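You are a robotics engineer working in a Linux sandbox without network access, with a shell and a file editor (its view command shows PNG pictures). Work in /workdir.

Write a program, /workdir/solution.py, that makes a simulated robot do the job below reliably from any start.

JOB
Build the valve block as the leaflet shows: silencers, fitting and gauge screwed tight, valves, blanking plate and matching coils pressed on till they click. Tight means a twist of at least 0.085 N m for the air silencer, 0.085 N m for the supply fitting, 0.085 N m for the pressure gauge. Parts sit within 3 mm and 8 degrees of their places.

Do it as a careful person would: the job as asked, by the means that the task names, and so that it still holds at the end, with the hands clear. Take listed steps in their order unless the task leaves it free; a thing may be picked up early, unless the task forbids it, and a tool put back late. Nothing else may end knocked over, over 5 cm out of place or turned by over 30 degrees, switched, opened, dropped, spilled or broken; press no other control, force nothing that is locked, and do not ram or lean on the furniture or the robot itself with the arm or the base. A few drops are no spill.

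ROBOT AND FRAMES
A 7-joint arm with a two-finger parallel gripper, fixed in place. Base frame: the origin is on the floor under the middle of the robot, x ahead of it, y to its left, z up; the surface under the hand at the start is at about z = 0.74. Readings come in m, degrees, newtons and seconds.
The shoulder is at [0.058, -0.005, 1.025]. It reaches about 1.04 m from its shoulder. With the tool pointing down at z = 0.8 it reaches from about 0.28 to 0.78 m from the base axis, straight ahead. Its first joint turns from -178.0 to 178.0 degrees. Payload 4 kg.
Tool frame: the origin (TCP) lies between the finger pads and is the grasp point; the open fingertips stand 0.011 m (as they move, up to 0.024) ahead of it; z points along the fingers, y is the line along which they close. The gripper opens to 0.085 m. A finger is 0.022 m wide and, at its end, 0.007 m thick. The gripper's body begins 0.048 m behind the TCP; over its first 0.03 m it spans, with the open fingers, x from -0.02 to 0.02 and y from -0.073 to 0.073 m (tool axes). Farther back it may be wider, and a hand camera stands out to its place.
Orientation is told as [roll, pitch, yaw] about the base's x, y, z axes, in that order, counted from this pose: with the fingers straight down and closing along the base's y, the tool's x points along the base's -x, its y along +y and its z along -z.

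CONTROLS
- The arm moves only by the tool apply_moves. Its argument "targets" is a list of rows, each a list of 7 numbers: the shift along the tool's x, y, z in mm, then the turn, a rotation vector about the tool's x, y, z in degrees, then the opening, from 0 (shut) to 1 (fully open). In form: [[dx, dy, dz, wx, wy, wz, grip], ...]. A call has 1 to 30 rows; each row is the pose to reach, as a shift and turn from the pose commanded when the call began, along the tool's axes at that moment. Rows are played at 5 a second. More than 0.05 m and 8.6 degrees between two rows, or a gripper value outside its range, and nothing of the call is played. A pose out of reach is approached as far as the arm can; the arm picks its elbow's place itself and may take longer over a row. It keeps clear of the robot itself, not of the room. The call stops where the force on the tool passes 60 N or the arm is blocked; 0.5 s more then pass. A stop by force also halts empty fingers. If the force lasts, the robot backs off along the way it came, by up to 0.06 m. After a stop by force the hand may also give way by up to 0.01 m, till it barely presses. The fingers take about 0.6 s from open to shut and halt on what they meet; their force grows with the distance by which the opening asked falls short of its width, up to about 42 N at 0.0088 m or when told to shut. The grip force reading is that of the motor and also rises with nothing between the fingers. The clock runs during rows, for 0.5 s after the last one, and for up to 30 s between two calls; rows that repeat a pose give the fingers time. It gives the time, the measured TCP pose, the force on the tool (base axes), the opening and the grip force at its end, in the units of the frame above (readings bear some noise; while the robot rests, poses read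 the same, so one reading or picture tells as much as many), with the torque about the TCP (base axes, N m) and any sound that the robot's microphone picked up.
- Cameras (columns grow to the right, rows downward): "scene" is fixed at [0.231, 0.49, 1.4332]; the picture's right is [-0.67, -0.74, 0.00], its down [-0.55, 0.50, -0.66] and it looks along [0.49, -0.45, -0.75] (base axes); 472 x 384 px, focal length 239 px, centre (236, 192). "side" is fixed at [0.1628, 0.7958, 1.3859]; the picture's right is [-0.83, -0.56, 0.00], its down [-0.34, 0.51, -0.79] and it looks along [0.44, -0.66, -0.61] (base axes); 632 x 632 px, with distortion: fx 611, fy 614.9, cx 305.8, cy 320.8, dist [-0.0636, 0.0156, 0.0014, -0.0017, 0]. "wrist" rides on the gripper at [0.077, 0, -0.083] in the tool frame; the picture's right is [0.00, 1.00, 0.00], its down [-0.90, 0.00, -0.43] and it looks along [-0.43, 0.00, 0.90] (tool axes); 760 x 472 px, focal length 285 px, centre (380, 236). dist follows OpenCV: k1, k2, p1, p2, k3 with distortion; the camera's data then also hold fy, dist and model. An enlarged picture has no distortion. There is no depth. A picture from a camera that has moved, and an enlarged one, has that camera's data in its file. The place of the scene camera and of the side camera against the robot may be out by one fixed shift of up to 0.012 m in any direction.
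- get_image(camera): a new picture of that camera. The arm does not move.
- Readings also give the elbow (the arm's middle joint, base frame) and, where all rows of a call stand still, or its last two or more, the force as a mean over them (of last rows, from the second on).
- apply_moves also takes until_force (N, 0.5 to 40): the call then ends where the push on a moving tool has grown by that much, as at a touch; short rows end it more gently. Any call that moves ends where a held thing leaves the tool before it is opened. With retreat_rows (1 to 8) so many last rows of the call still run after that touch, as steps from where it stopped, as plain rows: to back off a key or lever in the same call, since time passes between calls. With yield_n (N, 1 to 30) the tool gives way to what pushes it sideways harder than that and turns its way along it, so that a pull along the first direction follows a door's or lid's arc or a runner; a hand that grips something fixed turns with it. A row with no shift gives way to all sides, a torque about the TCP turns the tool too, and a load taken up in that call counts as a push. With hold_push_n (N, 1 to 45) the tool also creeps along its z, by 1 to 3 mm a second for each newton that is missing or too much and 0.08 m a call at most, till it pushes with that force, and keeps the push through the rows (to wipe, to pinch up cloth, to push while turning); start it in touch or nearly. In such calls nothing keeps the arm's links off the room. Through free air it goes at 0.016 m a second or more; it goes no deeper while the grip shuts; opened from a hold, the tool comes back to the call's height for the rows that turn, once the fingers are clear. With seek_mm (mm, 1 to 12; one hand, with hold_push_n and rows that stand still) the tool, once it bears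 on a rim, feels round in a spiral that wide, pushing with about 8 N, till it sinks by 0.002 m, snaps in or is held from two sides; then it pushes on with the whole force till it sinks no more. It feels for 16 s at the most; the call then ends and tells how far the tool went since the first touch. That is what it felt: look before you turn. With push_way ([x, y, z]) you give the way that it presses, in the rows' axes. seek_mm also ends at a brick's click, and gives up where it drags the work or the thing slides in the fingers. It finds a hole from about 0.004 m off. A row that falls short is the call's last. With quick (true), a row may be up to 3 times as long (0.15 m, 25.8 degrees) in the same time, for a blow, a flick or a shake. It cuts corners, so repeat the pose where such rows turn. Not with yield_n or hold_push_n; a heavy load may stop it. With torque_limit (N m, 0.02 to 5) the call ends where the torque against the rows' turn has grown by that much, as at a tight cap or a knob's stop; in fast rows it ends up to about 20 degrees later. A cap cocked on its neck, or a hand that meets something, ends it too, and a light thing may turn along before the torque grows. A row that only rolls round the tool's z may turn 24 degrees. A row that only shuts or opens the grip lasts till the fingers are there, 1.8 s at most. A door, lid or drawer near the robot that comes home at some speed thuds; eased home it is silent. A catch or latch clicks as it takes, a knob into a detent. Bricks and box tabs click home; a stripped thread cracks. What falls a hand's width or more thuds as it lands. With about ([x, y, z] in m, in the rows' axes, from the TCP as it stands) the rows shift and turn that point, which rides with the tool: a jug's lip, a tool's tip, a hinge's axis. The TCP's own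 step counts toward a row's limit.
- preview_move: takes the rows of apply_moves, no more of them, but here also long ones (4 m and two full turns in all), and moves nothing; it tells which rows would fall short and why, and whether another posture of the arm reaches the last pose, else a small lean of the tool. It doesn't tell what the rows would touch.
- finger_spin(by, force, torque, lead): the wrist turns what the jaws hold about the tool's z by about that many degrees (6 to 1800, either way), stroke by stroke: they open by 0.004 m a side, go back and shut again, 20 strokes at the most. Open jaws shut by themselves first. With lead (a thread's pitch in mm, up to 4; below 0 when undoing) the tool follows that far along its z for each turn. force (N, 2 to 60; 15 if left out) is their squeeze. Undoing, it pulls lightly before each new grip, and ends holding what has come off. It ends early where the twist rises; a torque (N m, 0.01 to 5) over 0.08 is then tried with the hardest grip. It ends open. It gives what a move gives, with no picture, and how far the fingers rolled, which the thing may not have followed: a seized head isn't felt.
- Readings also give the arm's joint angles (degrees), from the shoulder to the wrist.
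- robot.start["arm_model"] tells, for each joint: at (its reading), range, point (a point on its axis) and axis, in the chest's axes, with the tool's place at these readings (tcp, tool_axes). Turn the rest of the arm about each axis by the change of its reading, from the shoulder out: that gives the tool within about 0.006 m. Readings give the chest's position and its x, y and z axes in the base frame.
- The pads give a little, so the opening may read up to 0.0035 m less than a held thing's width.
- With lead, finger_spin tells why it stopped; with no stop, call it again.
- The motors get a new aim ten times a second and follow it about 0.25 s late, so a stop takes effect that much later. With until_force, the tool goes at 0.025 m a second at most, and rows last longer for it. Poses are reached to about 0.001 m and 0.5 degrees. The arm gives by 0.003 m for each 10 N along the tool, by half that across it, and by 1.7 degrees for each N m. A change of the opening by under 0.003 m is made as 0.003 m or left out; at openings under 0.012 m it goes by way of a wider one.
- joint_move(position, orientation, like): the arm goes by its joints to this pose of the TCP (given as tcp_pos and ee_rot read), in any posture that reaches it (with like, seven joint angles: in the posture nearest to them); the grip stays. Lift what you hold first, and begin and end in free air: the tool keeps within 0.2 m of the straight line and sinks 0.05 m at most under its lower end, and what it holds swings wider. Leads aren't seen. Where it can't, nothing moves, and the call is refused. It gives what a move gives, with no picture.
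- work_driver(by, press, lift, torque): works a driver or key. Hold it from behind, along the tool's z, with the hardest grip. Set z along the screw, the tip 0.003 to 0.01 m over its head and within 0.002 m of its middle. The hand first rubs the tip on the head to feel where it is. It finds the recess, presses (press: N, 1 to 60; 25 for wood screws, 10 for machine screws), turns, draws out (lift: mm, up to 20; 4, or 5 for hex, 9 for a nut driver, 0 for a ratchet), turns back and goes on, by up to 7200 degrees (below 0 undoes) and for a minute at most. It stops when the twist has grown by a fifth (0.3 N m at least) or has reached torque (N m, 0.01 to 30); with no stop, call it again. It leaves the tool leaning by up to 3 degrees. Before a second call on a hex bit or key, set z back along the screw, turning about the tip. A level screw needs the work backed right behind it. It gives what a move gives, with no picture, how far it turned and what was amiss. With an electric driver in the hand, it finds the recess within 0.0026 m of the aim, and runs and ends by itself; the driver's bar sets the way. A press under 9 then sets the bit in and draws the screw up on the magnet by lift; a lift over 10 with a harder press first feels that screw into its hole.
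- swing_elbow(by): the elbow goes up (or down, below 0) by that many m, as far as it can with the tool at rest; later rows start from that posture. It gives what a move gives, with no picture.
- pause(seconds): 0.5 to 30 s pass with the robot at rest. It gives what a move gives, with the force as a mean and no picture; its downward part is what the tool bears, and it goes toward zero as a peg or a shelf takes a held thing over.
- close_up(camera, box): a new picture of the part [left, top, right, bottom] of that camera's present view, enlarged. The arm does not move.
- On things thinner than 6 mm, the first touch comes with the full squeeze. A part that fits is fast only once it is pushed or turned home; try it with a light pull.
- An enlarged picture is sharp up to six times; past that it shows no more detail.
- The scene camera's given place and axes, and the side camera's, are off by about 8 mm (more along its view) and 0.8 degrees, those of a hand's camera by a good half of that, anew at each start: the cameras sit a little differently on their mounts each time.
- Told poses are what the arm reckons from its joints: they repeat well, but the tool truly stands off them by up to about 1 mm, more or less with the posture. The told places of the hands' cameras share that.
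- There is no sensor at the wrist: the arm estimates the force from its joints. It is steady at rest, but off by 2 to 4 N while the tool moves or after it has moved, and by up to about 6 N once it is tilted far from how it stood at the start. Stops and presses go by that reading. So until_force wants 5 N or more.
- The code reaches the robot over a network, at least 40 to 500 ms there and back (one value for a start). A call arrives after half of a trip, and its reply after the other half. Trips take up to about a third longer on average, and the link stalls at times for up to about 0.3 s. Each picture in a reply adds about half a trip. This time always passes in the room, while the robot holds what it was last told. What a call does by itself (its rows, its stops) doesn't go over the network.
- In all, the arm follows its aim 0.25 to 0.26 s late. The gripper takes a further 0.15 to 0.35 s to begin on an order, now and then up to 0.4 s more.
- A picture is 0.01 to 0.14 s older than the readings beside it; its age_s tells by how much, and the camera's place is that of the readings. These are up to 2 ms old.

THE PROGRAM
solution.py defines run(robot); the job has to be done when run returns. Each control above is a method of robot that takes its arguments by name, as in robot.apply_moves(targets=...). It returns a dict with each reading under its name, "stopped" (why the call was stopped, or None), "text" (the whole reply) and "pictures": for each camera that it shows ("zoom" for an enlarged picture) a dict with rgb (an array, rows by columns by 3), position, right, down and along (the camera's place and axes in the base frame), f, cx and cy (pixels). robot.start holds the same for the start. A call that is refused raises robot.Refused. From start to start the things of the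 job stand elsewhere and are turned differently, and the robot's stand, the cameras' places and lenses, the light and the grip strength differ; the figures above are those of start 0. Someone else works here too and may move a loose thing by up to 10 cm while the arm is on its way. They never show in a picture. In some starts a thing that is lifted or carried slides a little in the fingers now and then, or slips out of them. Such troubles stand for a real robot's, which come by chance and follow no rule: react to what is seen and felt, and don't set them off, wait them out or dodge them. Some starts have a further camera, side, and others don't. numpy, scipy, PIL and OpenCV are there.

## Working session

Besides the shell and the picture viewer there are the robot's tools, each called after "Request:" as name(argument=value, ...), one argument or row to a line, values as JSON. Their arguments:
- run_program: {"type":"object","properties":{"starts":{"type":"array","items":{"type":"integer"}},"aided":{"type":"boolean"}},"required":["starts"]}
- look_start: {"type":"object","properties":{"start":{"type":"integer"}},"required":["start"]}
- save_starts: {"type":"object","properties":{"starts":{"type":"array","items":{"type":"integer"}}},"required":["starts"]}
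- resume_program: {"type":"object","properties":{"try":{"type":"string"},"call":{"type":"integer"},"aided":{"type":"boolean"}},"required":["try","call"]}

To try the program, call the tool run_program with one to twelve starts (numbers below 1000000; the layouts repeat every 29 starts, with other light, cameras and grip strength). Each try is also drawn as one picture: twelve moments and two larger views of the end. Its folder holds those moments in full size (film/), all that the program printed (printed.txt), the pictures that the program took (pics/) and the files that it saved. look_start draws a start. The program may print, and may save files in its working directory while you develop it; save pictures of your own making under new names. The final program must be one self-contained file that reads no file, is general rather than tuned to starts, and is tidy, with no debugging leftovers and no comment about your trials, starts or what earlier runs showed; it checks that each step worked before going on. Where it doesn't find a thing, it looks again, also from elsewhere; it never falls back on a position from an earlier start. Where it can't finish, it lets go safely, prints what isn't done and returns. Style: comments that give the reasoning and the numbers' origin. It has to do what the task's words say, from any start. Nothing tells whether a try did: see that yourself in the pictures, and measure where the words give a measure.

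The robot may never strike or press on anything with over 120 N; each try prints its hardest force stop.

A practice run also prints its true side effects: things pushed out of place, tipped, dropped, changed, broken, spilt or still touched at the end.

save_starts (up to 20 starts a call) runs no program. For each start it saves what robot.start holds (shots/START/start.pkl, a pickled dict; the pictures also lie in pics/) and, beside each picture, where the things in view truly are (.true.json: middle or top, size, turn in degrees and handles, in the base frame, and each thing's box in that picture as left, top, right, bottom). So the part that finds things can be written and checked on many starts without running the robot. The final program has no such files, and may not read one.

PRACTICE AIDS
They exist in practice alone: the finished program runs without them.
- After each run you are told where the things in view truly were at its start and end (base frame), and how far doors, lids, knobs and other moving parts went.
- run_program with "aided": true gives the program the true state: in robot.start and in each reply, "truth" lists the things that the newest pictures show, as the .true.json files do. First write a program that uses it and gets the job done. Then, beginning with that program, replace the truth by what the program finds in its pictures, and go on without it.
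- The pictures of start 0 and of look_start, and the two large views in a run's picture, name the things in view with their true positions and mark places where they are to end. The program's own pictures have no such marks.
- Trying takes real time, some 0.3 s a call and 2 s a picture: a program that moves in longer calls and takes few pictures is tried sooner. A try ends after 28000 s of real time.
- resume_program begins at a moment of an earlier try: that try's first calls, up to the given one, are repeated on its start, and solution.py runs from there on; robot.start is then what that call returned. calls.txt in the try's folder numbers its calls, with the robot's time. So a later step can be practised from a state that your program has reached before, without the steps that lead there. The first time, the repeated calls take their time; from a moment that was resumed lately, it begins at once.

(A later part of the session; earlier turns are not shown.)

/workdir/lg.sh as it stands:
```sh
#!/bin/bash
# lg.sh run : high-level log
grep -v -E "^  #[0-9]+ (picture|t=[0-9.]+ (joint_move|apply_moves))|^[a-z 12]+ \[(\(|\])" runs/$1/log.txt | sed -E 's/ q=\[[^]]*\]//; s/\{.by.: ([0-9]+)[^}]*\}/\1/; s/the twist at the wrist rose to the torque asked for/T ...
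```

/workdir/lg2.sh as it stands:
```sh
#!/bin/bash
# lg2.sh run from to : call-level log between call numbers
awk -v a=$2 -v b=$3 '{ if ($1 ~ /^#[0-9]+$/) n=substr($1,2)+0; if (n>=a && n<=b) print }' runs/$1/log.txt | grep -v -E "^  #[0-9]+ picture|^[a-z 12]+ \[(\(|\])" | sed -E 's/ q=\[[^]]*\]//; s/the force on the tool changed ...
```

```bash
cd /workdir; ./lg.sh 017_start27 150 | awk '/checkpoint.*blue valve/{f=1} f' | grep -v "block found" | head -70
```

```text
== checkpoint 294 blue valve
== at blue valve [ 0.5777 -0.0548 0.7497] 90
== move blue valve -> valve holder cost 2.9 lean 52 w 76 [ 0.683 -0.3014 0.7468]
pre-grasp blue valve 0.97 1.0 [ 1.8 1.1 -0. -0. 0. -0. ]
hold blue valve 0.67 0.94 0.86 [0.7 0.1 0. ] [-0. 0.3 1.4] [ 0. 0.7 -0. ]
block valve holder 0.82 0.11 [-1.9 0.4 -2.4 0. 0. -0. ]
lowered blue valve valve holder 11.8
felt 4.0 [ 1.8 -0.8]
== checkpoint 323 blue valve
== at blue valve [ 0.6817 -0.2998 0.7794] 0
== move blue valve -> manifold cost 1.0 lean 0 w 76 [0.7007 0.0238 0.7634]
pre-grasp blue valve 0.97 1.0 [ 1.1 -0.9 -0. -0. 0. -0. ]
left valve holder 0.98 0.38 [ 0.9 -0.2 0.1 0. 0. -0.1]
hold blue valve 0.82 0.93 0.75 [1.5 0.6 0. ] [ 0.8 -0. 2.3] [-0. 2.8 0. ]
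block manifold 0.98 0.39 [ 0.4 1. 0. -0. -0. -0. ]
lowered blue valve manifold 8.8
pressed blue valve 22 6.1 [-12.4 0.7 19.8] False
pressed blue valve 32 -8.4 [-12.5 -0.8 28.9] True
sits blue valve 2 0.97 0.46 [ 0.1 0.1 0.1 -0. -0. -0. ] 0.93 1.0 [0.8 0.7 0.7] 1.0
== checkpoint 355 red valve
== at red valve [ 0.5332 -0.4183 0.7501] 90
== move red valve -> valve holder cost 2.9 lean 45 w 76 [ 0.6825 -0.3011 0.7468]
pre-grasp red valve 0.88 1.0 [-1.8 -0.9 -0. 0. 0. -0.1]
hold red valve 0.59 0.86 0.86 [ 1.5 -0.7 0. ] [-0.4 0.4 3.4] [-0. 0.5 0. ]
block valve holder 0.99 0.22 [ 0.5 0.5 0.6 -0. -0. -0.1]
lowered red valve valve holder 0.5
== checkpoint 382 red valve
== at red valve [ 0.6816 -0.2998 0.7792] 0
== move red valve -> manifold cost 1.0 lean 0 w 76 [ 0.7017 -0.016 0.7635]
pre-grasp red valve 0.96 1.0 [ 0.7 -0.8 -0. -0. 0. 0. ]
left valve holder 1.0 0.38 [ 0.1 -0.1 0.1 0. 0. -0.2]
hold red valve 0.88 0.95 0.74 [1.1 0.6 0. ] [1. 0.1 1.2] [-0. 2.6 -0. ]
block manifold 0.97 0.39 [ 0.3 0.8 0. -0. -0. -0. ]
lowered red valve manifold 8.3
pressed red valve 22 7.0 [-9.8 0.7 20.7] False
felt 6.3 [-4.5 -1.4]
pressed red valve 22 0.0 [-7.1 1. 20.4] True
sits red valve 2 0.91 0.39 [ 0.1 0. 0.1 -0. -0. -0. ] 0.9 1.0 [ 0.4 -0.2 1.5] 0.6
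== checkpoint 416 yellow valve
== at yellow valve [ 0.4916 -0.0237 0.7499] 90
== move yellow valve -> valve holder cost 2.7 lean 45 w 76 [ 0.6755 -0.2092 0.7471]
pre-grasp yellow valve 0.98 1.0 [-0. 0. 0.1 0. 0. -0.4]
hold yellow valve 0.93 1.0 0.94 [ 0.4 -0.1 0. ] [0. 0. 2.7] [-0. 1.9 -0. ]
block valve holder 0.99 0.29 [-0.6 2. -0.4 -0. 0. -0.1]
lowered yellow valve valve holder -0.3
== checkpoint 442 yellow valve
== at yellow valve [ 0.6739 -0.2065 0.7791] 0
== move yellow valve -> manifold cost 0.9 lean 0 w 76 [ 0.6972 -0.0571 0.7635]
pre-grasp yellow valve 0.98 0.89 [ 0.4 0.4 -0. 0. 0. -0.1]
TROUBLE the yellow valve slipped out of the fingers
TROUBLE the arm was stopped on its way
== checkpoint 462 yellow valve
TROUBLE the yellow valve was not found
== checkpoint 552 yellow valve
TROUBLE the yellow valve was not found
== checkpoint 675 yellow valve
TROUBLE the yellow valve was not found
== checkpoint 741 yellow valve
TROUBLE the yellow valve was not found
== checkpoint 872 yellow valve
TROUBLE the yellow valve was not found
== checkpoint 924 yellow valve
TROUBLE the yellow valve was not found
== checkpoint 984 yellow valve
TROUBLE the yellow valve was not found
== checkpoint 1016 yellow valve
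TROUBLE the yellow valve was not found
== checkpoint 1076 yellow valve
TROUBLE the yellow valve was not found
== checkpoint 1108 yellow valve
```

```bash
cd /workdir && ls && wc -l src/*.py
```

```text
base.py
build.py
cal008.pkl
cal14.npy
close008_0.pkl
close008_10.pkl
close008_12.pkl
close008_21.pkl
close008_3.pkl
close008_5.pkl
dev.py
ed.py
ex1.py
ex2.py
ex3.py
ex4.py
ex5.py
ex6.py
hov_res.pkl
hovers.pkl
keep
kin.py
lg.sh
lg2.sh
lib.py
m1.py
m2.py
mc.py
mc0.txt
mc1.txt
pics
runs
sheet.py
shots
show.py
solution.py
src
start0
t.py
t10.py
t11.py
t12.py
t13.py
t14.py
t15.py
t16.py
t17.py
t18.py
t19.py
t2.py
t20.py
t21.py
t22.py
t23.py
t24.py
t25.py
t3.py
t4.py
t5.py
t6.py
tab.py
v
world008_0.pkl
world008_10.pkl
world008_3.pkl
   354 src/10_geometry.py
   256 src/20_arm.py
   210 src/30_camera.py
   149 src/40_fit.py
   256 src/50_find.py
   194 src/60_scene.py
   304 src/70_plan.py
   253 src/80_hands.py
   161 src/90_job.py
  2137 total
```

```bash
cd /workdir && ./lg2.sh 017_start27 436 470 220
```

```text
 #436 t=1087.4 am 1 p=[0.6741, -0.1975, 0.7914] r=[0.3, 43.2, 94.1] F=[-2.6, 0.1, -2.5] w=76.0 err[-0.3 -0.3 0.3] 
 #437 t=1088.5 am 1 {'until_force': 7} p=[0.6744, -0.1979, 0.7787] r=[0.3, 43.4, 94.1] F=[0.7, -1.9, -2.0] w=76.0 err[ 0. -0.7 0.1] 
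lowered yellow valve valve holder -0.3
 #438 t=1090.4 am 4 p=[0.674, -0.197, 0.7786] r=[-0.4, 43.2, 93.6] F=[-1.1, -0.3, -1.1] w=85.1 err[-0.4 0.2 0. ] 
 #439 t=1091.4 am 2 p=[0.6715, -0.1662, 0.8116] r=[-0.4, 43.1, 93.7] F=[-0.9, 0.1, -0.4] w=85.1 err[-0.7 0.3 0.1] 
 #440 t=1093.5 jm p=[0.676, -0.1896, 0.9089] r=[3.7, 28.7, 85.6] F=[0.2, 0.4, -2.9] w=85.1 err[-0.1 0. -0. ] 
 #441 t=1095.4 jm p=[0.6809, -0.2133, 1.0059] r=[0.2, 8.1, 90.0] F=[1.5, -0.2, -0.4] w=85.1 err[ 0.2 -0.2 -0.2] 
block found valve holder [0.95, 0.93, 0.09, 0.06] 0.65 2.0 0.1
== checkpoint 442 yellow valve
 #443 t=1097.8 jm p=[0.6751, -0.1425, 1.0131] r=[0.1, 8.1, 90.0] F=[0.9, 0.3, 0.1] w=85.1 err[ 0. -0.1 0.4] 
 #445 t=1100.3 jm p=[0.6751, -0.0348, 0.9489] r=[0.1, 37.8, 90.2] F=[-1.0, -1.8, -0.3] w=85.1 err[ 0. -0.5 -0. ] 
== at yellow valve [ 0.6739 -0.2065 0.7791] 0
== move yellow valve -> manifold cost 0.9 lean 0 w 76 [ 0.6972 -0.0571 0.7635]
 #447 t=1105.0 am 4 p=[0.6748, -0.0339, 0.9482] r=[0.1, 37.8, 90.1] F=[-0.8, -1.6, -0.7] w=85.1 err[-0.3 0.4 -0.7] 
 #448 t=1107.0 jm p=[0.6742, -0.1206, 0.8857] r=[7.0, 17.1, 94.7] F=[0.0, 0.3, 0.6] w=85.1 err[ 0.1 -0.2 0.2] 
 #449 t=1108.8 jm p=[0.6736, -0.2064, 0.8234] r=[-0.1, 0.1, 94.1] F=[-1.4, -1.2, -0.1] w=85.1 err[-0.3 0.1 0.2] 
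pre-grasp yellow valve 0.98 0.89 [ 0.4 0.4 -0. 0. 0. -0.1]
 #451 t=1109.8 am 1 p=[0.6745, -0.2055, 0.8014] r=[-0.1, 0.1, 94.2] F=[-2.8, -1.2, -0.2] w=85.1 err[0.2 0.6 0.7] 
 #452 t=1111.3 am 1 {'until_force': 10} p=[0.6746, -0.2055, 0.7772] r=[0.0, 0.1, 94.2] F=[-0.8, -0.8, 0.5] w=85.1 err[ 0.2 0.6 -1. ] 
 #453 t=1113.0 am 4 p=[0.6744, -0.2057, 0.7786] r=[-0.1, 0.1, 94.2] F=[-1.1, -1.3, 2.2] w=76.0 err[0. 0.4 0.4] 
 #454 t=1114.7 am 4 p=[0.6747, -0.2065, 0.8022] r=[0.0, 0.1, 94.2] F=[-1.1, 0.3, 1.1] w=65.7 err[ 0.3 -0.4 2. ] stopped in row 4: the held thing left the tool
TROUBLE the yellow valve slipped out of the fingers
 #455 t=1115.8 jm p=[0.6752, -0.1968, 0.8181] r=[0.2, 0.4, 95.3] F=[1.0, 4.6, 2.7] w=8.7 err[ 5.2 -126.6 -90.3] stopped: the held thing left the tool
TROUBLE the arm was stopped on its way
 #456 t=1116.8 am 2 p=[0.6731, -0.1967, 0.8562] r=[0.6, 0.2, 95.2] F=[-1.0, 0.9, -1.7] w=8.7 err[-2.2 -0.2 -6.9] 
 #457 t=1118.2 jm p=[0.6694, -0.0648, 0.9355] r=[0.6, 4.1, 107.8] F=[-1.8, 1.7, -1.3] w=8.7 err[0.2 0.5 0.1] 
 #458 t=1119.7 jm p=[0.6645, 0.0663, 1.0145] r=[0.1, 8.0, 119.9] F=[-0.3, 0.0, -3.1] w=8.7 err[-0.4 0.2 0.4] 
block found manifold [0.89, 0.9, 0.48, 0.3] 0.57 0.7 0.1
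 #460 t=1122.0 jm p=[0.6553, -0.0766, 1.0107] r=[-0.2, 7.7, 119.8] F=[-1.1, 0.7, -1.8] w=8.7 err[-0.7 0. 0.6] 
 #461 t=1123.7 jm p=[0.6477, -0.2203, 1.0059] r=[0.1, 8.0, 119.9] F=[-0.5, 1.1, -0.2] w=8.7 err[ 0.2 -0.3 -0.2] 
block found valve holder [0.16, 0.98, 0.14, 0.14] 0.76 15.1 6.5
== checkpoint 462 yellow valve
 #463 t=1125.2 jm p=[0.6426, -0.1504, 1.0064] r=[0.1, 8.0, 119.9] F=[-0.4, 0.0, -3.2] w=8.7 err[ 0.4 -0.1 0.3] 
 #465 t=1127.8 jm p=[0.6169, -0.0643, 0.9606] r=[28.3, 20.0, 160.4] F=[-1.6, -1.7, -2.1] w=8.7 err[0.3 0.3 0.3] 
 #467 t=1130.0 jm p=[0.6172, -0.1185, 1.046] r=[16.1, 11.7, 149.4] F=[0.5, 1.8, -2.8] w=8.7 err[-0.3 0.7 0.2] 
 #468 t=1131.8 jm p=[0.6181, -0.1736, 1.1315] r=[0.2, 7.9, 150.1] F=[0.3, -0.5, -0.5] w=8.7 err[-0.4 0.4 0.4] 
 #470 t=1134.2 jm p=[0.6101, -0.0276, 1.0837] r=[30.3, 7.0, -176.1] F=[-0.4, -1.1, -2.4] w=8.7 err[ 0.3 -0.4 0.7] 
```

```bash
cd /workdir && cat src/20_arm.py src/80_hands.py
```

```text
# ---------------------------------------------------------------- the arm

TOOL_DOWN = np.diag([-1.0, 1.0, -1.0])      # the tool's axes at roll = pitch = yaw = 0
MAST = np.array([-0.06, 0.165])             # the post on the robot's own stand, as the wrist pictures show it


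def from_rpy(rpy):
    roll, pitch, yaw = np.radians(rpy)
    return turn(Z, yaw) @ turn(Y, pitch) @ turn(X, roll) @ TOOL_DOWN


def to_rpy(R):
    M = R @ TOOL_DOWN.T
    return [math.degrees(a) for a in (math.atan2(M[2, 1], M[2, 2]), -math.asin(np.clip(M[2, 0], -1, 1)),
                                      math.atan2(M[1, 0], M[0, 0]))]


class Kinematics:
    """Forward and inverse kinematics from the robot's own arm model."""

    MARGIN = 7 * DEG        # kept from each joint's end, so that straight moves from a posture stay possible

    def __init__(self, start):
        model = start["arm_model"]
        chest = pose(np.array(start["chest axes"]).T, start["chest position"])
        self.q0 = np.radians(model["at"])
        self.low, self.high = (np.radians(model["range"]) + [self.MARGIN, -self.MARGIN]).T
        self.low[3] -= 5 * DEG      # the farthest holes need the elbow almost straight
        self.points = carry(chest, model["point"])
        self.axes = unit(np.array(model["axis"]) @ chest[:3, :3].T)
        self.tool = chest @ pose(nearest_rotation(np.array(model["tool_axes"]).T), model["tcp"])
        upright, joints, _ = self.forward(np.zeros(7))
        self.shoulder = np.r_[joints[0, :2], joints[1, 2]]
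        self.upper, self.fore, self.hand = np.diff([joints[1, 2], joints[3, 2], joints[5, 2], upright[2, 3]])
        self.upright = upright[:3, :3]

    def forward(self, q):
        """The tool's pose, and a point and the axis of each joint."""
        R, shift, points, axes = np.eye(3), np.zeros(3), np.empty((7, 3)), np.empty((7, 3))
        for i in range(7):
            points[i], axes[i] = R @ self.points[i] + shift, R @ self.axes[i]
            R = R @ turn(self.axes[i], q[i] - self.q0[i])
            shift = points[i] - R @ self.points[i]
        return pose(R, shift) @ self.tool, points, axes

    def follow(self, T, q):
        """The posture for T that is reached from q by small steps, or None."""
        for _ in range(25):
            now, points, axes = self.forward(q)
            error = np.r_[T[:3, 3] - now[:3, 3], 0.3 * rotvec(T[:3, :3] @ now[:3, :3].T)]
            if np.abs(error).max() < 0.2 * MM:
                return q
            J = np.vstack([np.cross(axes, now[:3, 3] - points).T, 0.3 * axes.T])
            step = J.T @ np.linalg.solve(J @ J.T + 1e-4 * np.eye(6), error)
            q = np.clip(q + step * min(1, 0.4 / np.abs(step).max()), self.low, self.high)
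        return None

    def reach(self, T, q):
        """(pose, posture) for T near q, or None; at the ends of the arm's reach the tool leans a little."""
        axis = unit(np.cross(T[:3, 3] - self.shoulder, Z))
        for lean in (0, 1.5, 3, -3, 5, 8, -8, 13, 20):
            leaning = pose(turn(axis, lean * DEG) @ T[:3, :3], T[:3, 3])
            found = self.follow(leaning, q)
            if found is not None:
                return leaning, found
        return None

    def postures(self, T, near):
        """Rough postures for T with their costs, best first.

        The arm is treated as ball joint, hinge, ball joint (true to about 1 cm), and the elbow is
        swung round the line from shoulder to wrist.  Elbow-up postures with a bent wrist, far from
        the joints' ends and near the posture `near`, cost least.  The robot will not take the wrist
        through its straight pose while the forearm is rolled far, so that costs extra.
        """
        reach = T[:3, 3] - self.hand * T[:3, 2] - self.shoulder
        d = np.linalg.norm(reach)
        cos_bend = (d * d - self.upper ** 2 - self.fore ** 2) / (2 * self.upper * self.fore)
        if not math.cos(self.high[3]) < cos_bend < math.cos(self.low[3]):
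            return []
        bend, along = math.acos(cos_bend), reach / d
        rise = math.atan2(self.fore * math.sin(bend), self.upper + self.fore * cos_bend)
        up, heading, found = unit(Z - along * along[2]), math.atan2(reach[1], reach[0]), []
        for swing in np.arange(-60, 61, 15) * DEG:
            upper = along * math.cos(rise) + turn(along, swing) @ up * math.sin(rise)
            q1, q2 = math.atan2(upper[1], upper[0]), math.acos(upper[2])
            if math.cos(q1 - heading) < 0:
                q1, q2 = q1 - math.copysign(math.pi, q1), -q2
            elbow, post = self.upper * upper[:2], MAST - self.shoulder[:2]
            if np.linalg.norm(post - elbow * np.clip(post @ elbow / (elbow @ elbow + 1e-9), 0, 1)) < 0.15:
                continue
            R = turn(Z, q1) @ turn(Y, q2)
            fore = R.T @ (reach - self.upper * upper)
            q3 = math.atan2(-fore[1], fore[0])
            W = (R @ turn(Z, -q3) @ turn(Y, bend)).T @ T[:3, :3] @ self.upright.T
            for s in (1, -1):
                q = np.array([q1, q2, q3, bend, -math.atan2(s * W[1, 2], s * W[0, 2]),
                              s * math.acos(np.clip(W[2, 2], -1, 1)), -math.atan2(s * W[2, 1], -s * W[2, 0])])
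                slack = np.minimum(q - self.low, self.high - q)
                if slack.min() > 0:
                    flips = q[5] * near[5] < 0 and abs((q[4] * near[5] - near[4] * q[5]) / (near[5] - q[5])) > 45 * DEG
                    cost = (swing ** 2 + 0.12 * np.abs(q - near).sum() + 4 * np.maximum(0, 0.3 - slack).sum()
                            + 4 * max(0, 0.4 - abs(q[5])) + 0.15 * q[4] ** 2 + 1.5 * flips)
                    found.append((cost, q))
        return sorted(found, key=lambda f: f[0])


class Arm:
    """Moves the robot and keeps track of the commanded pose and of what the hand holds."""

    def __init__(self, robot, world):
        self.robot, self.world = robot, world
        self.kin = Kinematics(robot.start)
        self.opening = OPEN         # as commanded
        self.held = None            # name of the part in the fingers
        self.hold = None            # its pose in the tool frame
        self.held_width = 0.0
        self.clicked = False        # whether a click was heard since the last grip
        self.refused = []           # postures that the robot would not go to
        self.read(robot.start)
        self.T = self.measured

    def read(self, reply):
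        self.reply = reply
        self.measured = pose(from_rpy(reply["ee_rot"]), reply["tcp_pos"])
        self.q = np.radians(reply["joint angles"])
        self.width = reply["gripper_width"]
        self.force = np.array(reply["force"])

    def ask(self, control, **arguments):
        """One call of the robot.  Any reply may tell of a click."""
        try:
            reply = getattr(self.robot, control)(**arguments)
        except self.robot.Refused as refusal:
            log("REFUSED", control, {k: np.round(v, 2).tolist() for k, v in arguments.items() if k in ("position", "like")}, refusal)  # DEV
            raise Refusal(f"{control} was refused: {refusal}") from None
        TRUTH[0] = reply.get("truth")  # DEV
        self.clicked |= any(line.startswith("heard") and ("snap" in line or "click" in line) for line in reply["text"].split("\n"))
        return reply

    def call(self, control, goal=None, **arguments):
        """A call that moves the arm.  Tells whether it got to `goal`; after a stop it stays where it is."""
        reply = self.ask(control, **arguments)
        self.read(reply)
        cut_short = goal is None or reply["stopped"] or "out of reach" in reply["text"]
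        self.T = self.measured if cut_short else goal
        log_call(control, arguments, reply, goal)  # DEV
        if self.held and self.width < self.held_width - 8 * MM:
            name, self.held = self.held, None
            self.world.poses[name] = flat_pose(*self.measured[:2, 3], BENCH_Z, 0)       # where to start looking
            raise Trouble(f"the {name} slipped out of the fingers")
        return not cut_short and gap(goal, self.measured)[0] < 5 * MM

    def swing(self, T, q):
        """Go by the joints to the pose T in the posture q."""
        return self.call("joint_move", T, position=T[:3, 3].tolist(), orientation=to_rpy(T[:3, :3]), like=np.degrees(q).tolist())

    def relax(self):
        """Stop pushing: a steady push leaves the commanded pose centimetres ahead of the tool."""
        self.swing(self.measured, self.q)

    def line(self, T=None, opening=None, speed=0.12, rest=0, **options):
        """Move straight to T; `rest` rows stand still at the end.  Tells whether it got there."""
        T = self.T if T is None else T
        self.opening = self.opening if opening is None else min(opening, OPEN)
        move = inverse(self.T) @ T
        move = np.r_[move[:3, 3] / MM, rotvec(move[:3, :3]) / DEG]
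        rows = math.ceil(max(np.linalg.norm(move[:3]) * MM / (0.2 * speed), np.linalg.norm(move[3:]) / 7, 1))
        if rows + rest > 30:
            return (self.line(blend(self.T, T, 0.5), speed=speed, **options)
                    and self.line(T, speed=speed, rest=rest, **options))
        targets = [[*(move * min(1, k / rows)).tolist(), self.opening / OPEN] for k in range(1, rows + rest + 1)]
        return self.call("apply_moves", T, targets=targets, **options)

    def grip(self, opening):
        self.line(opening=opening, rest=3)

    # -- planning

    def room(self, q, ignore=(), enough=0.03):
        """The gap between the world and the hand, the forearm and the held part in posture q."""
        T, joints, _ = self.kin.forward(q)
        hand = Hand.at(self.width)
        points = [carry(T, hand.points), np.linspace(joints[3], joints[5], 8)]
        radii = [hand.radii, np.full(8, 55 * MM)]
        if self.held:
            points.append(carry(T @ self.hold, self.world.shape(self.held).skin))
            radii.append(np.zeros(len(points[-1])))
        return self.world.room(np.vstack(points), np.concatenate(radii), ignore, enough)

    def posture(self, T, then=(), near=None):
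        """(cost, joints) for T, from which the poses `then` can be reached in a straight line."""
        for cost, rough in self.kin.postures(T, self.q if near is None else near)[:4]:
            q = later = self.kin.follow(T, rough)
            for pose_after in then:
                later = None if later is None else self.kin.follow(pose_after, later)
            if later is not None and all(np.abs(q - other).max() > 10 * DEG for other in self.refused):
                joints = self.kin.forward(q)[1]
                if self.world.room(np.linspace(joints[3], joints[5], 8), 55 * MM) > 0.01:
                    return cost, q
        return None

    def route(self, goal, pull, lift, room):
        """Postures from here to `goal` with `room` round the joint-space lines between them, or None.

        The tool keeps near a straight line, drawn toward the robot by `pull` and raised by `lift`.
        """
        a, b = (self.kin.forward(q)[0][:3, 3] for q in (self.q, goal))
        count = math.ceil(max(np.abs(goal - self.q).max() / (50 * DEG), np.linalg.norm(b - a) / 0.2, 2 if pull else 1))
        way = [self.q]
        for k in range(count + 1):
            s = k / count
            q, p = self.q * (1 - s) + goal * s, a * (1 - s) + b * s
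            p = p + Z * max(0, min(a[2], b[2]) + lift - p[2])
            if 0 < k < count:
                p = p - unit(p * [1, 1, 0]) * min(pull, max(0, np.hypot(*p[:2]) - 0.45))
            T = self.kin.forward(q)[0]
            if 0 < k < count or p[2] > T[2, 3] + 0.01:
                tries = (self.kin.follow(pose(T[:3, :3], p - unit(p * [1, 1, 0]) * back), q) for back in (0, 0.04, 0.1))
                way.append(next((found for found in tries if found is not None), q))
        way.append(goal)
        # Near an end that has less room itself, less will do.
        ends = [(min(0.7 * least, least) - MM, end) for least, end in ((self.room(self.q), a), (self.room(goal), b))]
        for q0, q1 in zip(way, way[1:]):
            for s in np.linspace(0, 1, 2 + int(np.abs(q1 - q0) @ [30, 30, 20, 20, 10, 10, 4]))[1:]:
                q = q0 + (q1 - q0) * s
                p = self.kin.forward(q)[0][:3, 3]
                if self.room(q) < min(room, *(least + 10 * room * np.linalg.norm(p - end) for least, end in ends)):
                    return None
        return way[1:]

    def travel(self, T, q):
        """Go to the pose T in the posture q through free air.

        Low ways come first, so that a part that slips falls a short way and onto the bench.
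        """
        detours = ((0, 0), (0, 0.03), (0, 0.06), (0, 0.1), (0.1, 0.05), (0.1, 0.12), (0, 0.16), (0.2, 0.1), (0.2, 0.2),
                   (0.1, 0.3), (0.3, 0.3))
        refusals = 0
        for room, (pull, lift) in itertools.product((0.02, 0.008), detours) if self.room(q) > -MM else ():
            way = self.route(q, pull, lift, room)
            try:
                for step in way or ():
                    if not self.swing(T if step is q else self.kin.forward(step)[0], step):
                        raise Trouble("the arm was stopped on its way")
            except Refusal:
                refusals += 1
                if refusals == 4:       # another posture is then likelier to help than another way
                    self.refused.append(q)
                    raise
                continue
            if way:
                return
        raise Trouble("there is no free way for the arm")


# ---------------------------------------------------------------- picking, placing and fastening

# The task asks for 0.085 N m.  The fingers begin to slip on the silencer's cone at 0.2 to 0.3 N m.
TORQUE, LEAST_TORQUE = 0.15, 0.115
PITCH = 1.3                 # mm; a G 1/4 thread has 1.34
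PUSHES = (22, 32, 42)       # N; push fits take up to 30, and the force reading may be off by 6


class Hands:
    """Carries out the planner's moves and checks each stage."""

    def __init__(self, scene, planner):
        self.scene, self.planner = scene, planner
        self.camera, self.arm, self.world = scene.camera, scene.arm, scene.world

    def go_near(self, T, q):
        found = self.arm.kin.reach(T, q)
        if not found:
            raise Trouble("the place is out of reach")
        self.arm.travel(*found)

    def go_straight(self, T, **options):
        return self.arm.line((self.arm.kin.reach(T, self.arm.q) or [T])[0], **options)

    def back_off(self, by, **options):
        return self.go_straight(shifted(self.arm.T, by), **options)

    def grip(self, name, grasp, q):
        """Close the fingers on a part where it lies."""
        arm, world = self.arm, self.world
        shape, T = world.shape(name), world.poses[name]
        tool = T @ grasp.skew @ grasp.tool
        back = -Planner.BACK * tool[:3, 2]
        self.planner.tried.append(tool)
        arm.grip(self.planner.room(name, tool, grasp)[1])
        self.go_near(shifted(tool, back), q)
        # A last look, from the very posture of the grasp: it may have been moved in the meantime.
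        guess = best_fit(name, [T], leeway(1.5, 0.1, 0.1, 2), [self.camera.take_of(carry(T, shape.corners))])
        log("pre-grasp", name, round(guess.support, 2), round(guess.seen, 2), (guess.moved / ([MM] * 3 + [DEG] * 3)).round(1))  # DEV
        seen = same_roll(guess.T, T) if family(name) in ROUND_GRIPS else guess.T
        if guess.support < (0.5 if name == "fitting" else 0.62) or gap(seen, T)[1] > 10 * DEG:
            raise Trouble(f"the {name} is not as it was")
        world.poses[name], tool = seen, seen @ grasp.skew @ grasp.tool
        self.go_straight(shifted(tool, 0.5 * back))
        if not arm.line(tool, until_force=10):
            raise Trouble(f"the fingers met something on their way to the {name}")
        opening = arm.opening
        arm.grip(0)
        if not -5 * MM < arm.width - grasp.width < 3 * MM:      # the pads give by up to 3.5 mm
            arm.grip(opening)
            raise Trouble(f"the {name} was not gripped as planned")
        arm.held, arm.hold, arm.held_width, arm.clicked = name, inverse(grasp.tool), arm.width, False
        del world.poses[name]

    def pick(self, move):
        arm, T, holder = self.arm, self.world.poses[move.name], holder_for(move.name)
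        self.grip(move.name, move.grasp, move.pick)
        if T[2, 2] > 0.85 and SHAPES[holder].distance(carry(inverse(self.world.poses[holder]), T[None, :3, 3]))[0] < -2 * MM:
            self.draw_out(holder)
        else:
            self.back_off(0.03 * Z, speed=0.06)

    def draw_out(self, holder):
        """Lift the held part out of its holder.  It is set upright first: a leaning one binds and takes the holder along."""
        arm, T = self.arm, self.arm.T @ self.arm.hold
        pivot, R = carry(T, SHANK / 2 * Z), turn(unit(np.cross(T[:3, 2], Z)), angle_between(T[:3, 2], Z))
        if T[2, 2] < math.cos(1.5 * DEG):
            self.go_straight(pose(R, pivot - R @ pivot) @ arm.T)
        upright = arm.T
        self.back_off(0.022 * Z, speed=0.03)
        left = Guess(holder, self.world.poses[holder], FLAT)
        fit([left], [self.camera.take_of(carry(left.T, left.shape.corners))], (4, 3, 2, 1.2, 0.8))
        log("left", holder, round(left.support, 2), round(left.seen, 2), (left.moved / ([MM] * 3 + [DEG] * 3)).round(1))  # DEV
        if left.seen > 0.1 and left.support < 0.45:
            arm.line(upright, until_force=7)
            self.let_go(arm.held, arm.T @ arm.hold)
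            raise Trouble(f"the {holder} came along")

    def check_hold(self, view, slanted):
        """Measure how the part sits in the fingers; between flat pads it can slide and tip.

        One picture tells depth and tilt only to some mm and degrees.  From above, the grasp itself is
        surer than that, so the picture's word on these is taken only where the part has clearly slid.
        With slanting fingers it is always taken: the same error then shows in the holder, and cancels.
        """
        arm, name, hold = self.arm, self.arm.held, self.arm.hold
        sigma = np.array([1.5 * MM, 1.5 * MM, 3 * MM, 0.1 * DEG, 5 * DEG, 0.1 * DEG])
        firm = best_fit(name, [hold], leeway(1.5, 0.02, 0.02, 0.02), [view], True)
        free = best_fit(name, [hold], sigma, [view], True)
        if free.support < (0.6 if name == "fitting" else 0.8):
            slides = [pose(turn(Y, a * DEG), (x * MM, 0, z * MM)) @ hold for x in (-6, 0, 6) for z in (0, 7) for a in (-16, 0, 16)]
            free = max(free, best_fit(name, slides, 2 * sigma, [view], True), key=lambda g: g.support)
        is_far = gap(free.T, hold)[0] > 4.5 * MM or angle_between(free.T[:3, 2], hold[:3, 2]) > 4 * DEG
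        has_slid = is_far and free.support > firm.support + 0.12
        best = free if (has_slid or slanted and not is_far) and free.support > 0.7 else firm
        if best.seen > 0.35 and best.support > 0.5:
            arm.hold = view.hold = same_roll(best.T, hold) if family(name) in ROUND_GRIPS else best.T
        firm_hold, free_hold = (same_roll(g.T, hold) for g in (firm, free))  # DEV
        log("hold", name, "SLID" if has_slid else "", round(firm.support, 2), round(free.support, 2), round(free.seen, 2), ((firm_hold - hold)[:3, 3] / MM).round(1), ((free_hold - hold)[:3, 3] / MM).round(1), (rotvec(free_hold[:3, :3] @ hold[:3, :3].T) / DEG).round(1))  # DEV

    def hover(self, move):
        """Bring the held part over its place and line it up by a picture of both.  Gives its pose there."""
        arm, world, shape = self.arm, self.world, self.world.shape(move.name)
        above = (travel_in(move.name, move.block) + Planner.HOVER) * Z
        for _ in range(3):
            T = move.destination
            self.go_near(shifted(T @ inverse(arm.hold), above), move.place)
            view = self.camera.take_of(np.vstack([carry(arm.T @ arm.hold, shape.corners), carry(T, shape.corners)]),
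                                       0.03 if move.block else 0.008)
            slanted = arm.T[2, 2] > -0.95
            self.check_hold(view, slanted)
            if not move.block:
                break
            was = world.poses[move.block]
            block = Guess(move.block, was, leeway(1.5, 1.5 if slanted else 0.02, 0.02, 0.3))
            fit([block], [view], (3, 2, 1.2, 0.8))
            log("block", move.block, round(block.support, 2), round(block.seen, 2), (block.moved / ([MM] * 3 + [DEG] * 3)).round(1))  # DEV
            if block.support > 0.5:
                T = block.T @ inverse(was) @ T
                break
            self.scene.locate_block(move.block)
            move.destination = world.poses[move.block] @ inverse(was) @ T
            if gap(move.destination, T)[0] < 1.5 * MM:      # it is where it was, only hard to see from above
                self.go_near(shifted(move.destination @ inverse(arm.hold), above), move.place)
                break
        else:
            raise Trouble(f"the {move.block} is not as it was")
        tool = T @ inverse(arm.hold)
        self.planner.tried.append(tool)
        if gap(tool, T @ move.grasp.tool)[1] > 30 * DEG or world.hand_room(tool, arm.width, floor=False) < 0:
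            raise Trouble(f"the {move.name} has slid too far in the fingers")
        return T

    def height(self, T):
        """How far the held part is above its pose T."""
        return (self.arm.measured @ self.arm.hold - T)[2, 3]

    def lower(self, move, T):
        """Bring the part down until it bears on something."""
        tool = T @ inverse(self.arm.hold)
        self.go_straight(shifted(tool, (travel_in(move.name, move.block) + 4 * MM) * Z))
        self.arm.line(shifted(tool, -0.5 * MM * Z), until_force=7)
        log("lowered", move.name, move.block, round(self.height(T) / MM, 1))  # DEV

    def push_down(self, force, rows, **options):
        self.arm.line(rest=rows, hold_push_n=force, push_way=(-self.arm.T[2, :3]).tolist(), **options)

    def feel_for_hole(self, T):
        """Circle on the rim until the part drops in.  Gives T moved to where that was."""
        arm = self.arm
        self.push_down(10, 2, seek_mm=4)
        arm.relax()
        log("felt", round(self.height(T) / MM, 1), ((arm.measured @ arm.hold - T)[:2, 3] / MM).round(1))  # DEV
        return shifted(T, (arm.measured @ arm.hold - T)[:3, 3] * [1, 1, 0])

    def let_go(self, name, T):
        arm = self.arm
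        arm.held, self.world.poses[name] = None, T
        arm.grip(self.planner.room(name, arm.T, Grasp(None, arm.held_width))[1])
        self.back_off(-Planner.BACK * arm.T[:3, 2])

    def enter(self, move, went_in):
        """Bring the held part to its place, by sight and then by feel.  Gives its pose there.

        `went_in` tries and tells whether it is in.
        """
        for _ in range(3):
            T = self.hover(move)
            self.lower(move, T)
            if went_in(T):
                return T
            T = self.feel_for_hole(T)
            if went_in(T):
                return T
            self.go_straight(shifted(T @ inverse(self.arm.hold), (travel_in(move.name, move.block) + Planner.HOVER) * Z), speed=0.06)
        raise Trouble(f"the {move.name} did not go into its place")

    def put(self, move):
        """Lay the held part on the bench or stand it in its holder, at least half way in."""
        half = travel_in(move.name, move.block) / 2
        self.let_go(move.name, self.enter(move, lambda T: not move.block or self.height(T) < half))

    def press(self, T):
        """Push the held part toward its seat until it clicks.  Tells whether it has at least gone into its holes.

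        A part that is 8 mm high and does not give stands on the rims; more force is of no use there.
        """
        arm, before = self.arm, self.height(T)
        for force, limit in zip(PUSHES, (12 * MM, 7.2 * MM)):
            if not arm.clicked and self.height(T) < limit:
                self.push_down(force, 10)
                log("pressed", arm.held, force, round(self.height(T) / MM, 1), arm.force, arm.clicked)  # DEV
                arm.relax()
        return arm.clicked or self.height(T) < np.clip(before - 1.5 * MM, 3.5 * MM, 5.5 * MM)

    def press_on_top(self, name):
        """Press a part home with the fingertips; the pads alone hold only some 25 to 35 N before they slide."""
        arm, found = self.arm, self.planner.push(name)
        if not found:
            raise Trouble(f"there is no room to press on the {name}")
        _, (grasp,), q = found
        tool = self.world.poses[name] @ grasp.tool
        arm.grip(grasp.width)
        self.go_near(shifted(tool, Planner.BACK * Z), q)
        self.go_straight(shifted(tool, 5 * MM * Z))
        arm.clicked = False
        arm.line(shifted(tool, -3 * MM * Z), until_force=7)
        for force in PUSHES[1:]:
            if not arm.clicked:
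                self.push_down(force, 10)
                log("pushed", name, force, round((arm.measured - tool)[2, 3] / MM, 1), arm.force, arm.clicked)  # DEV
                arm.relax()
        self.back_off(Planner.BACK * Z)

    def screw(self, name, T):
        """Spin the part that stands in its hole until it is tight."""
        arm = self.arm
        arm.held, self.world.poses[name] = None, T
        tight = 0
        # It takes about three turns.  A weak grip may slip before the full torque; less is still enough.
        for by, torque in ((1440, TORQUE), (360, TORQUE), (360, TORQUE), (360, LEAST_TORQUE), (360, LEAST_TORQUE), (360, LEAST_TORQUE)):
            arm.call("finger_spin", by=by, force=15, torque=torque, lead=PITCH)
            arm.opening = arm.width
            tight += "torque asked for" in (arm.reply["stopped"] or "")
            if tight == 2:      # the second try shows that the first stop was the seat
                break
        log("screwed", name, tight, round(self.height(T) / MM, 1))  # DEV
        self.back_off(-Planner.BACK * arm.T[:3, 2])
        if tight < 2:
            raise Trouble(f"the {name} did not come tight")

    def recover(self):
        """After any trouble: get the hand empty and into free air."""
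        arm, world = self.arm, self.world
        if arm.held and arm.clicked:        # it is fast, and lifting it would lift the manifold
            self.let_go(arm.held, arm.T @ arm.hold)
        for in_holder in (True, False, False):
            if arm.held:
                with contextlib.suppress(Trouble):
                    self.back_off(0.03 * Z, speed=0.06)
                    move = self.planner.set_down(in_holder)
                    log("== set down", move and move.block)  # DEV
                    if move:
                        self.put(move)
        if arm.held:        # the last way: well over the bench, and down until it bears on something
            spot = carry(world.bench, np.clip(carry(inverse(world.bench), arm.T[:3, 3]), (-0.45, -0.17, 0), (0.45, 0, 1)))
            self.go_straight(pose(arm.T[:3, :3], spot), until_force=6)
            arm.line(pose(arm.T[:3, :3], np.r_[arm.T[:2, 3], BENCH_Z]), until_force=6)
            self.let_go(arm.held, arm.T @ arm.hold)
        if world.hand_room(arm.T, arm.width) < 0.012:
            self.back_off(-Planner.BACK * arm.T[:3, 2])
```

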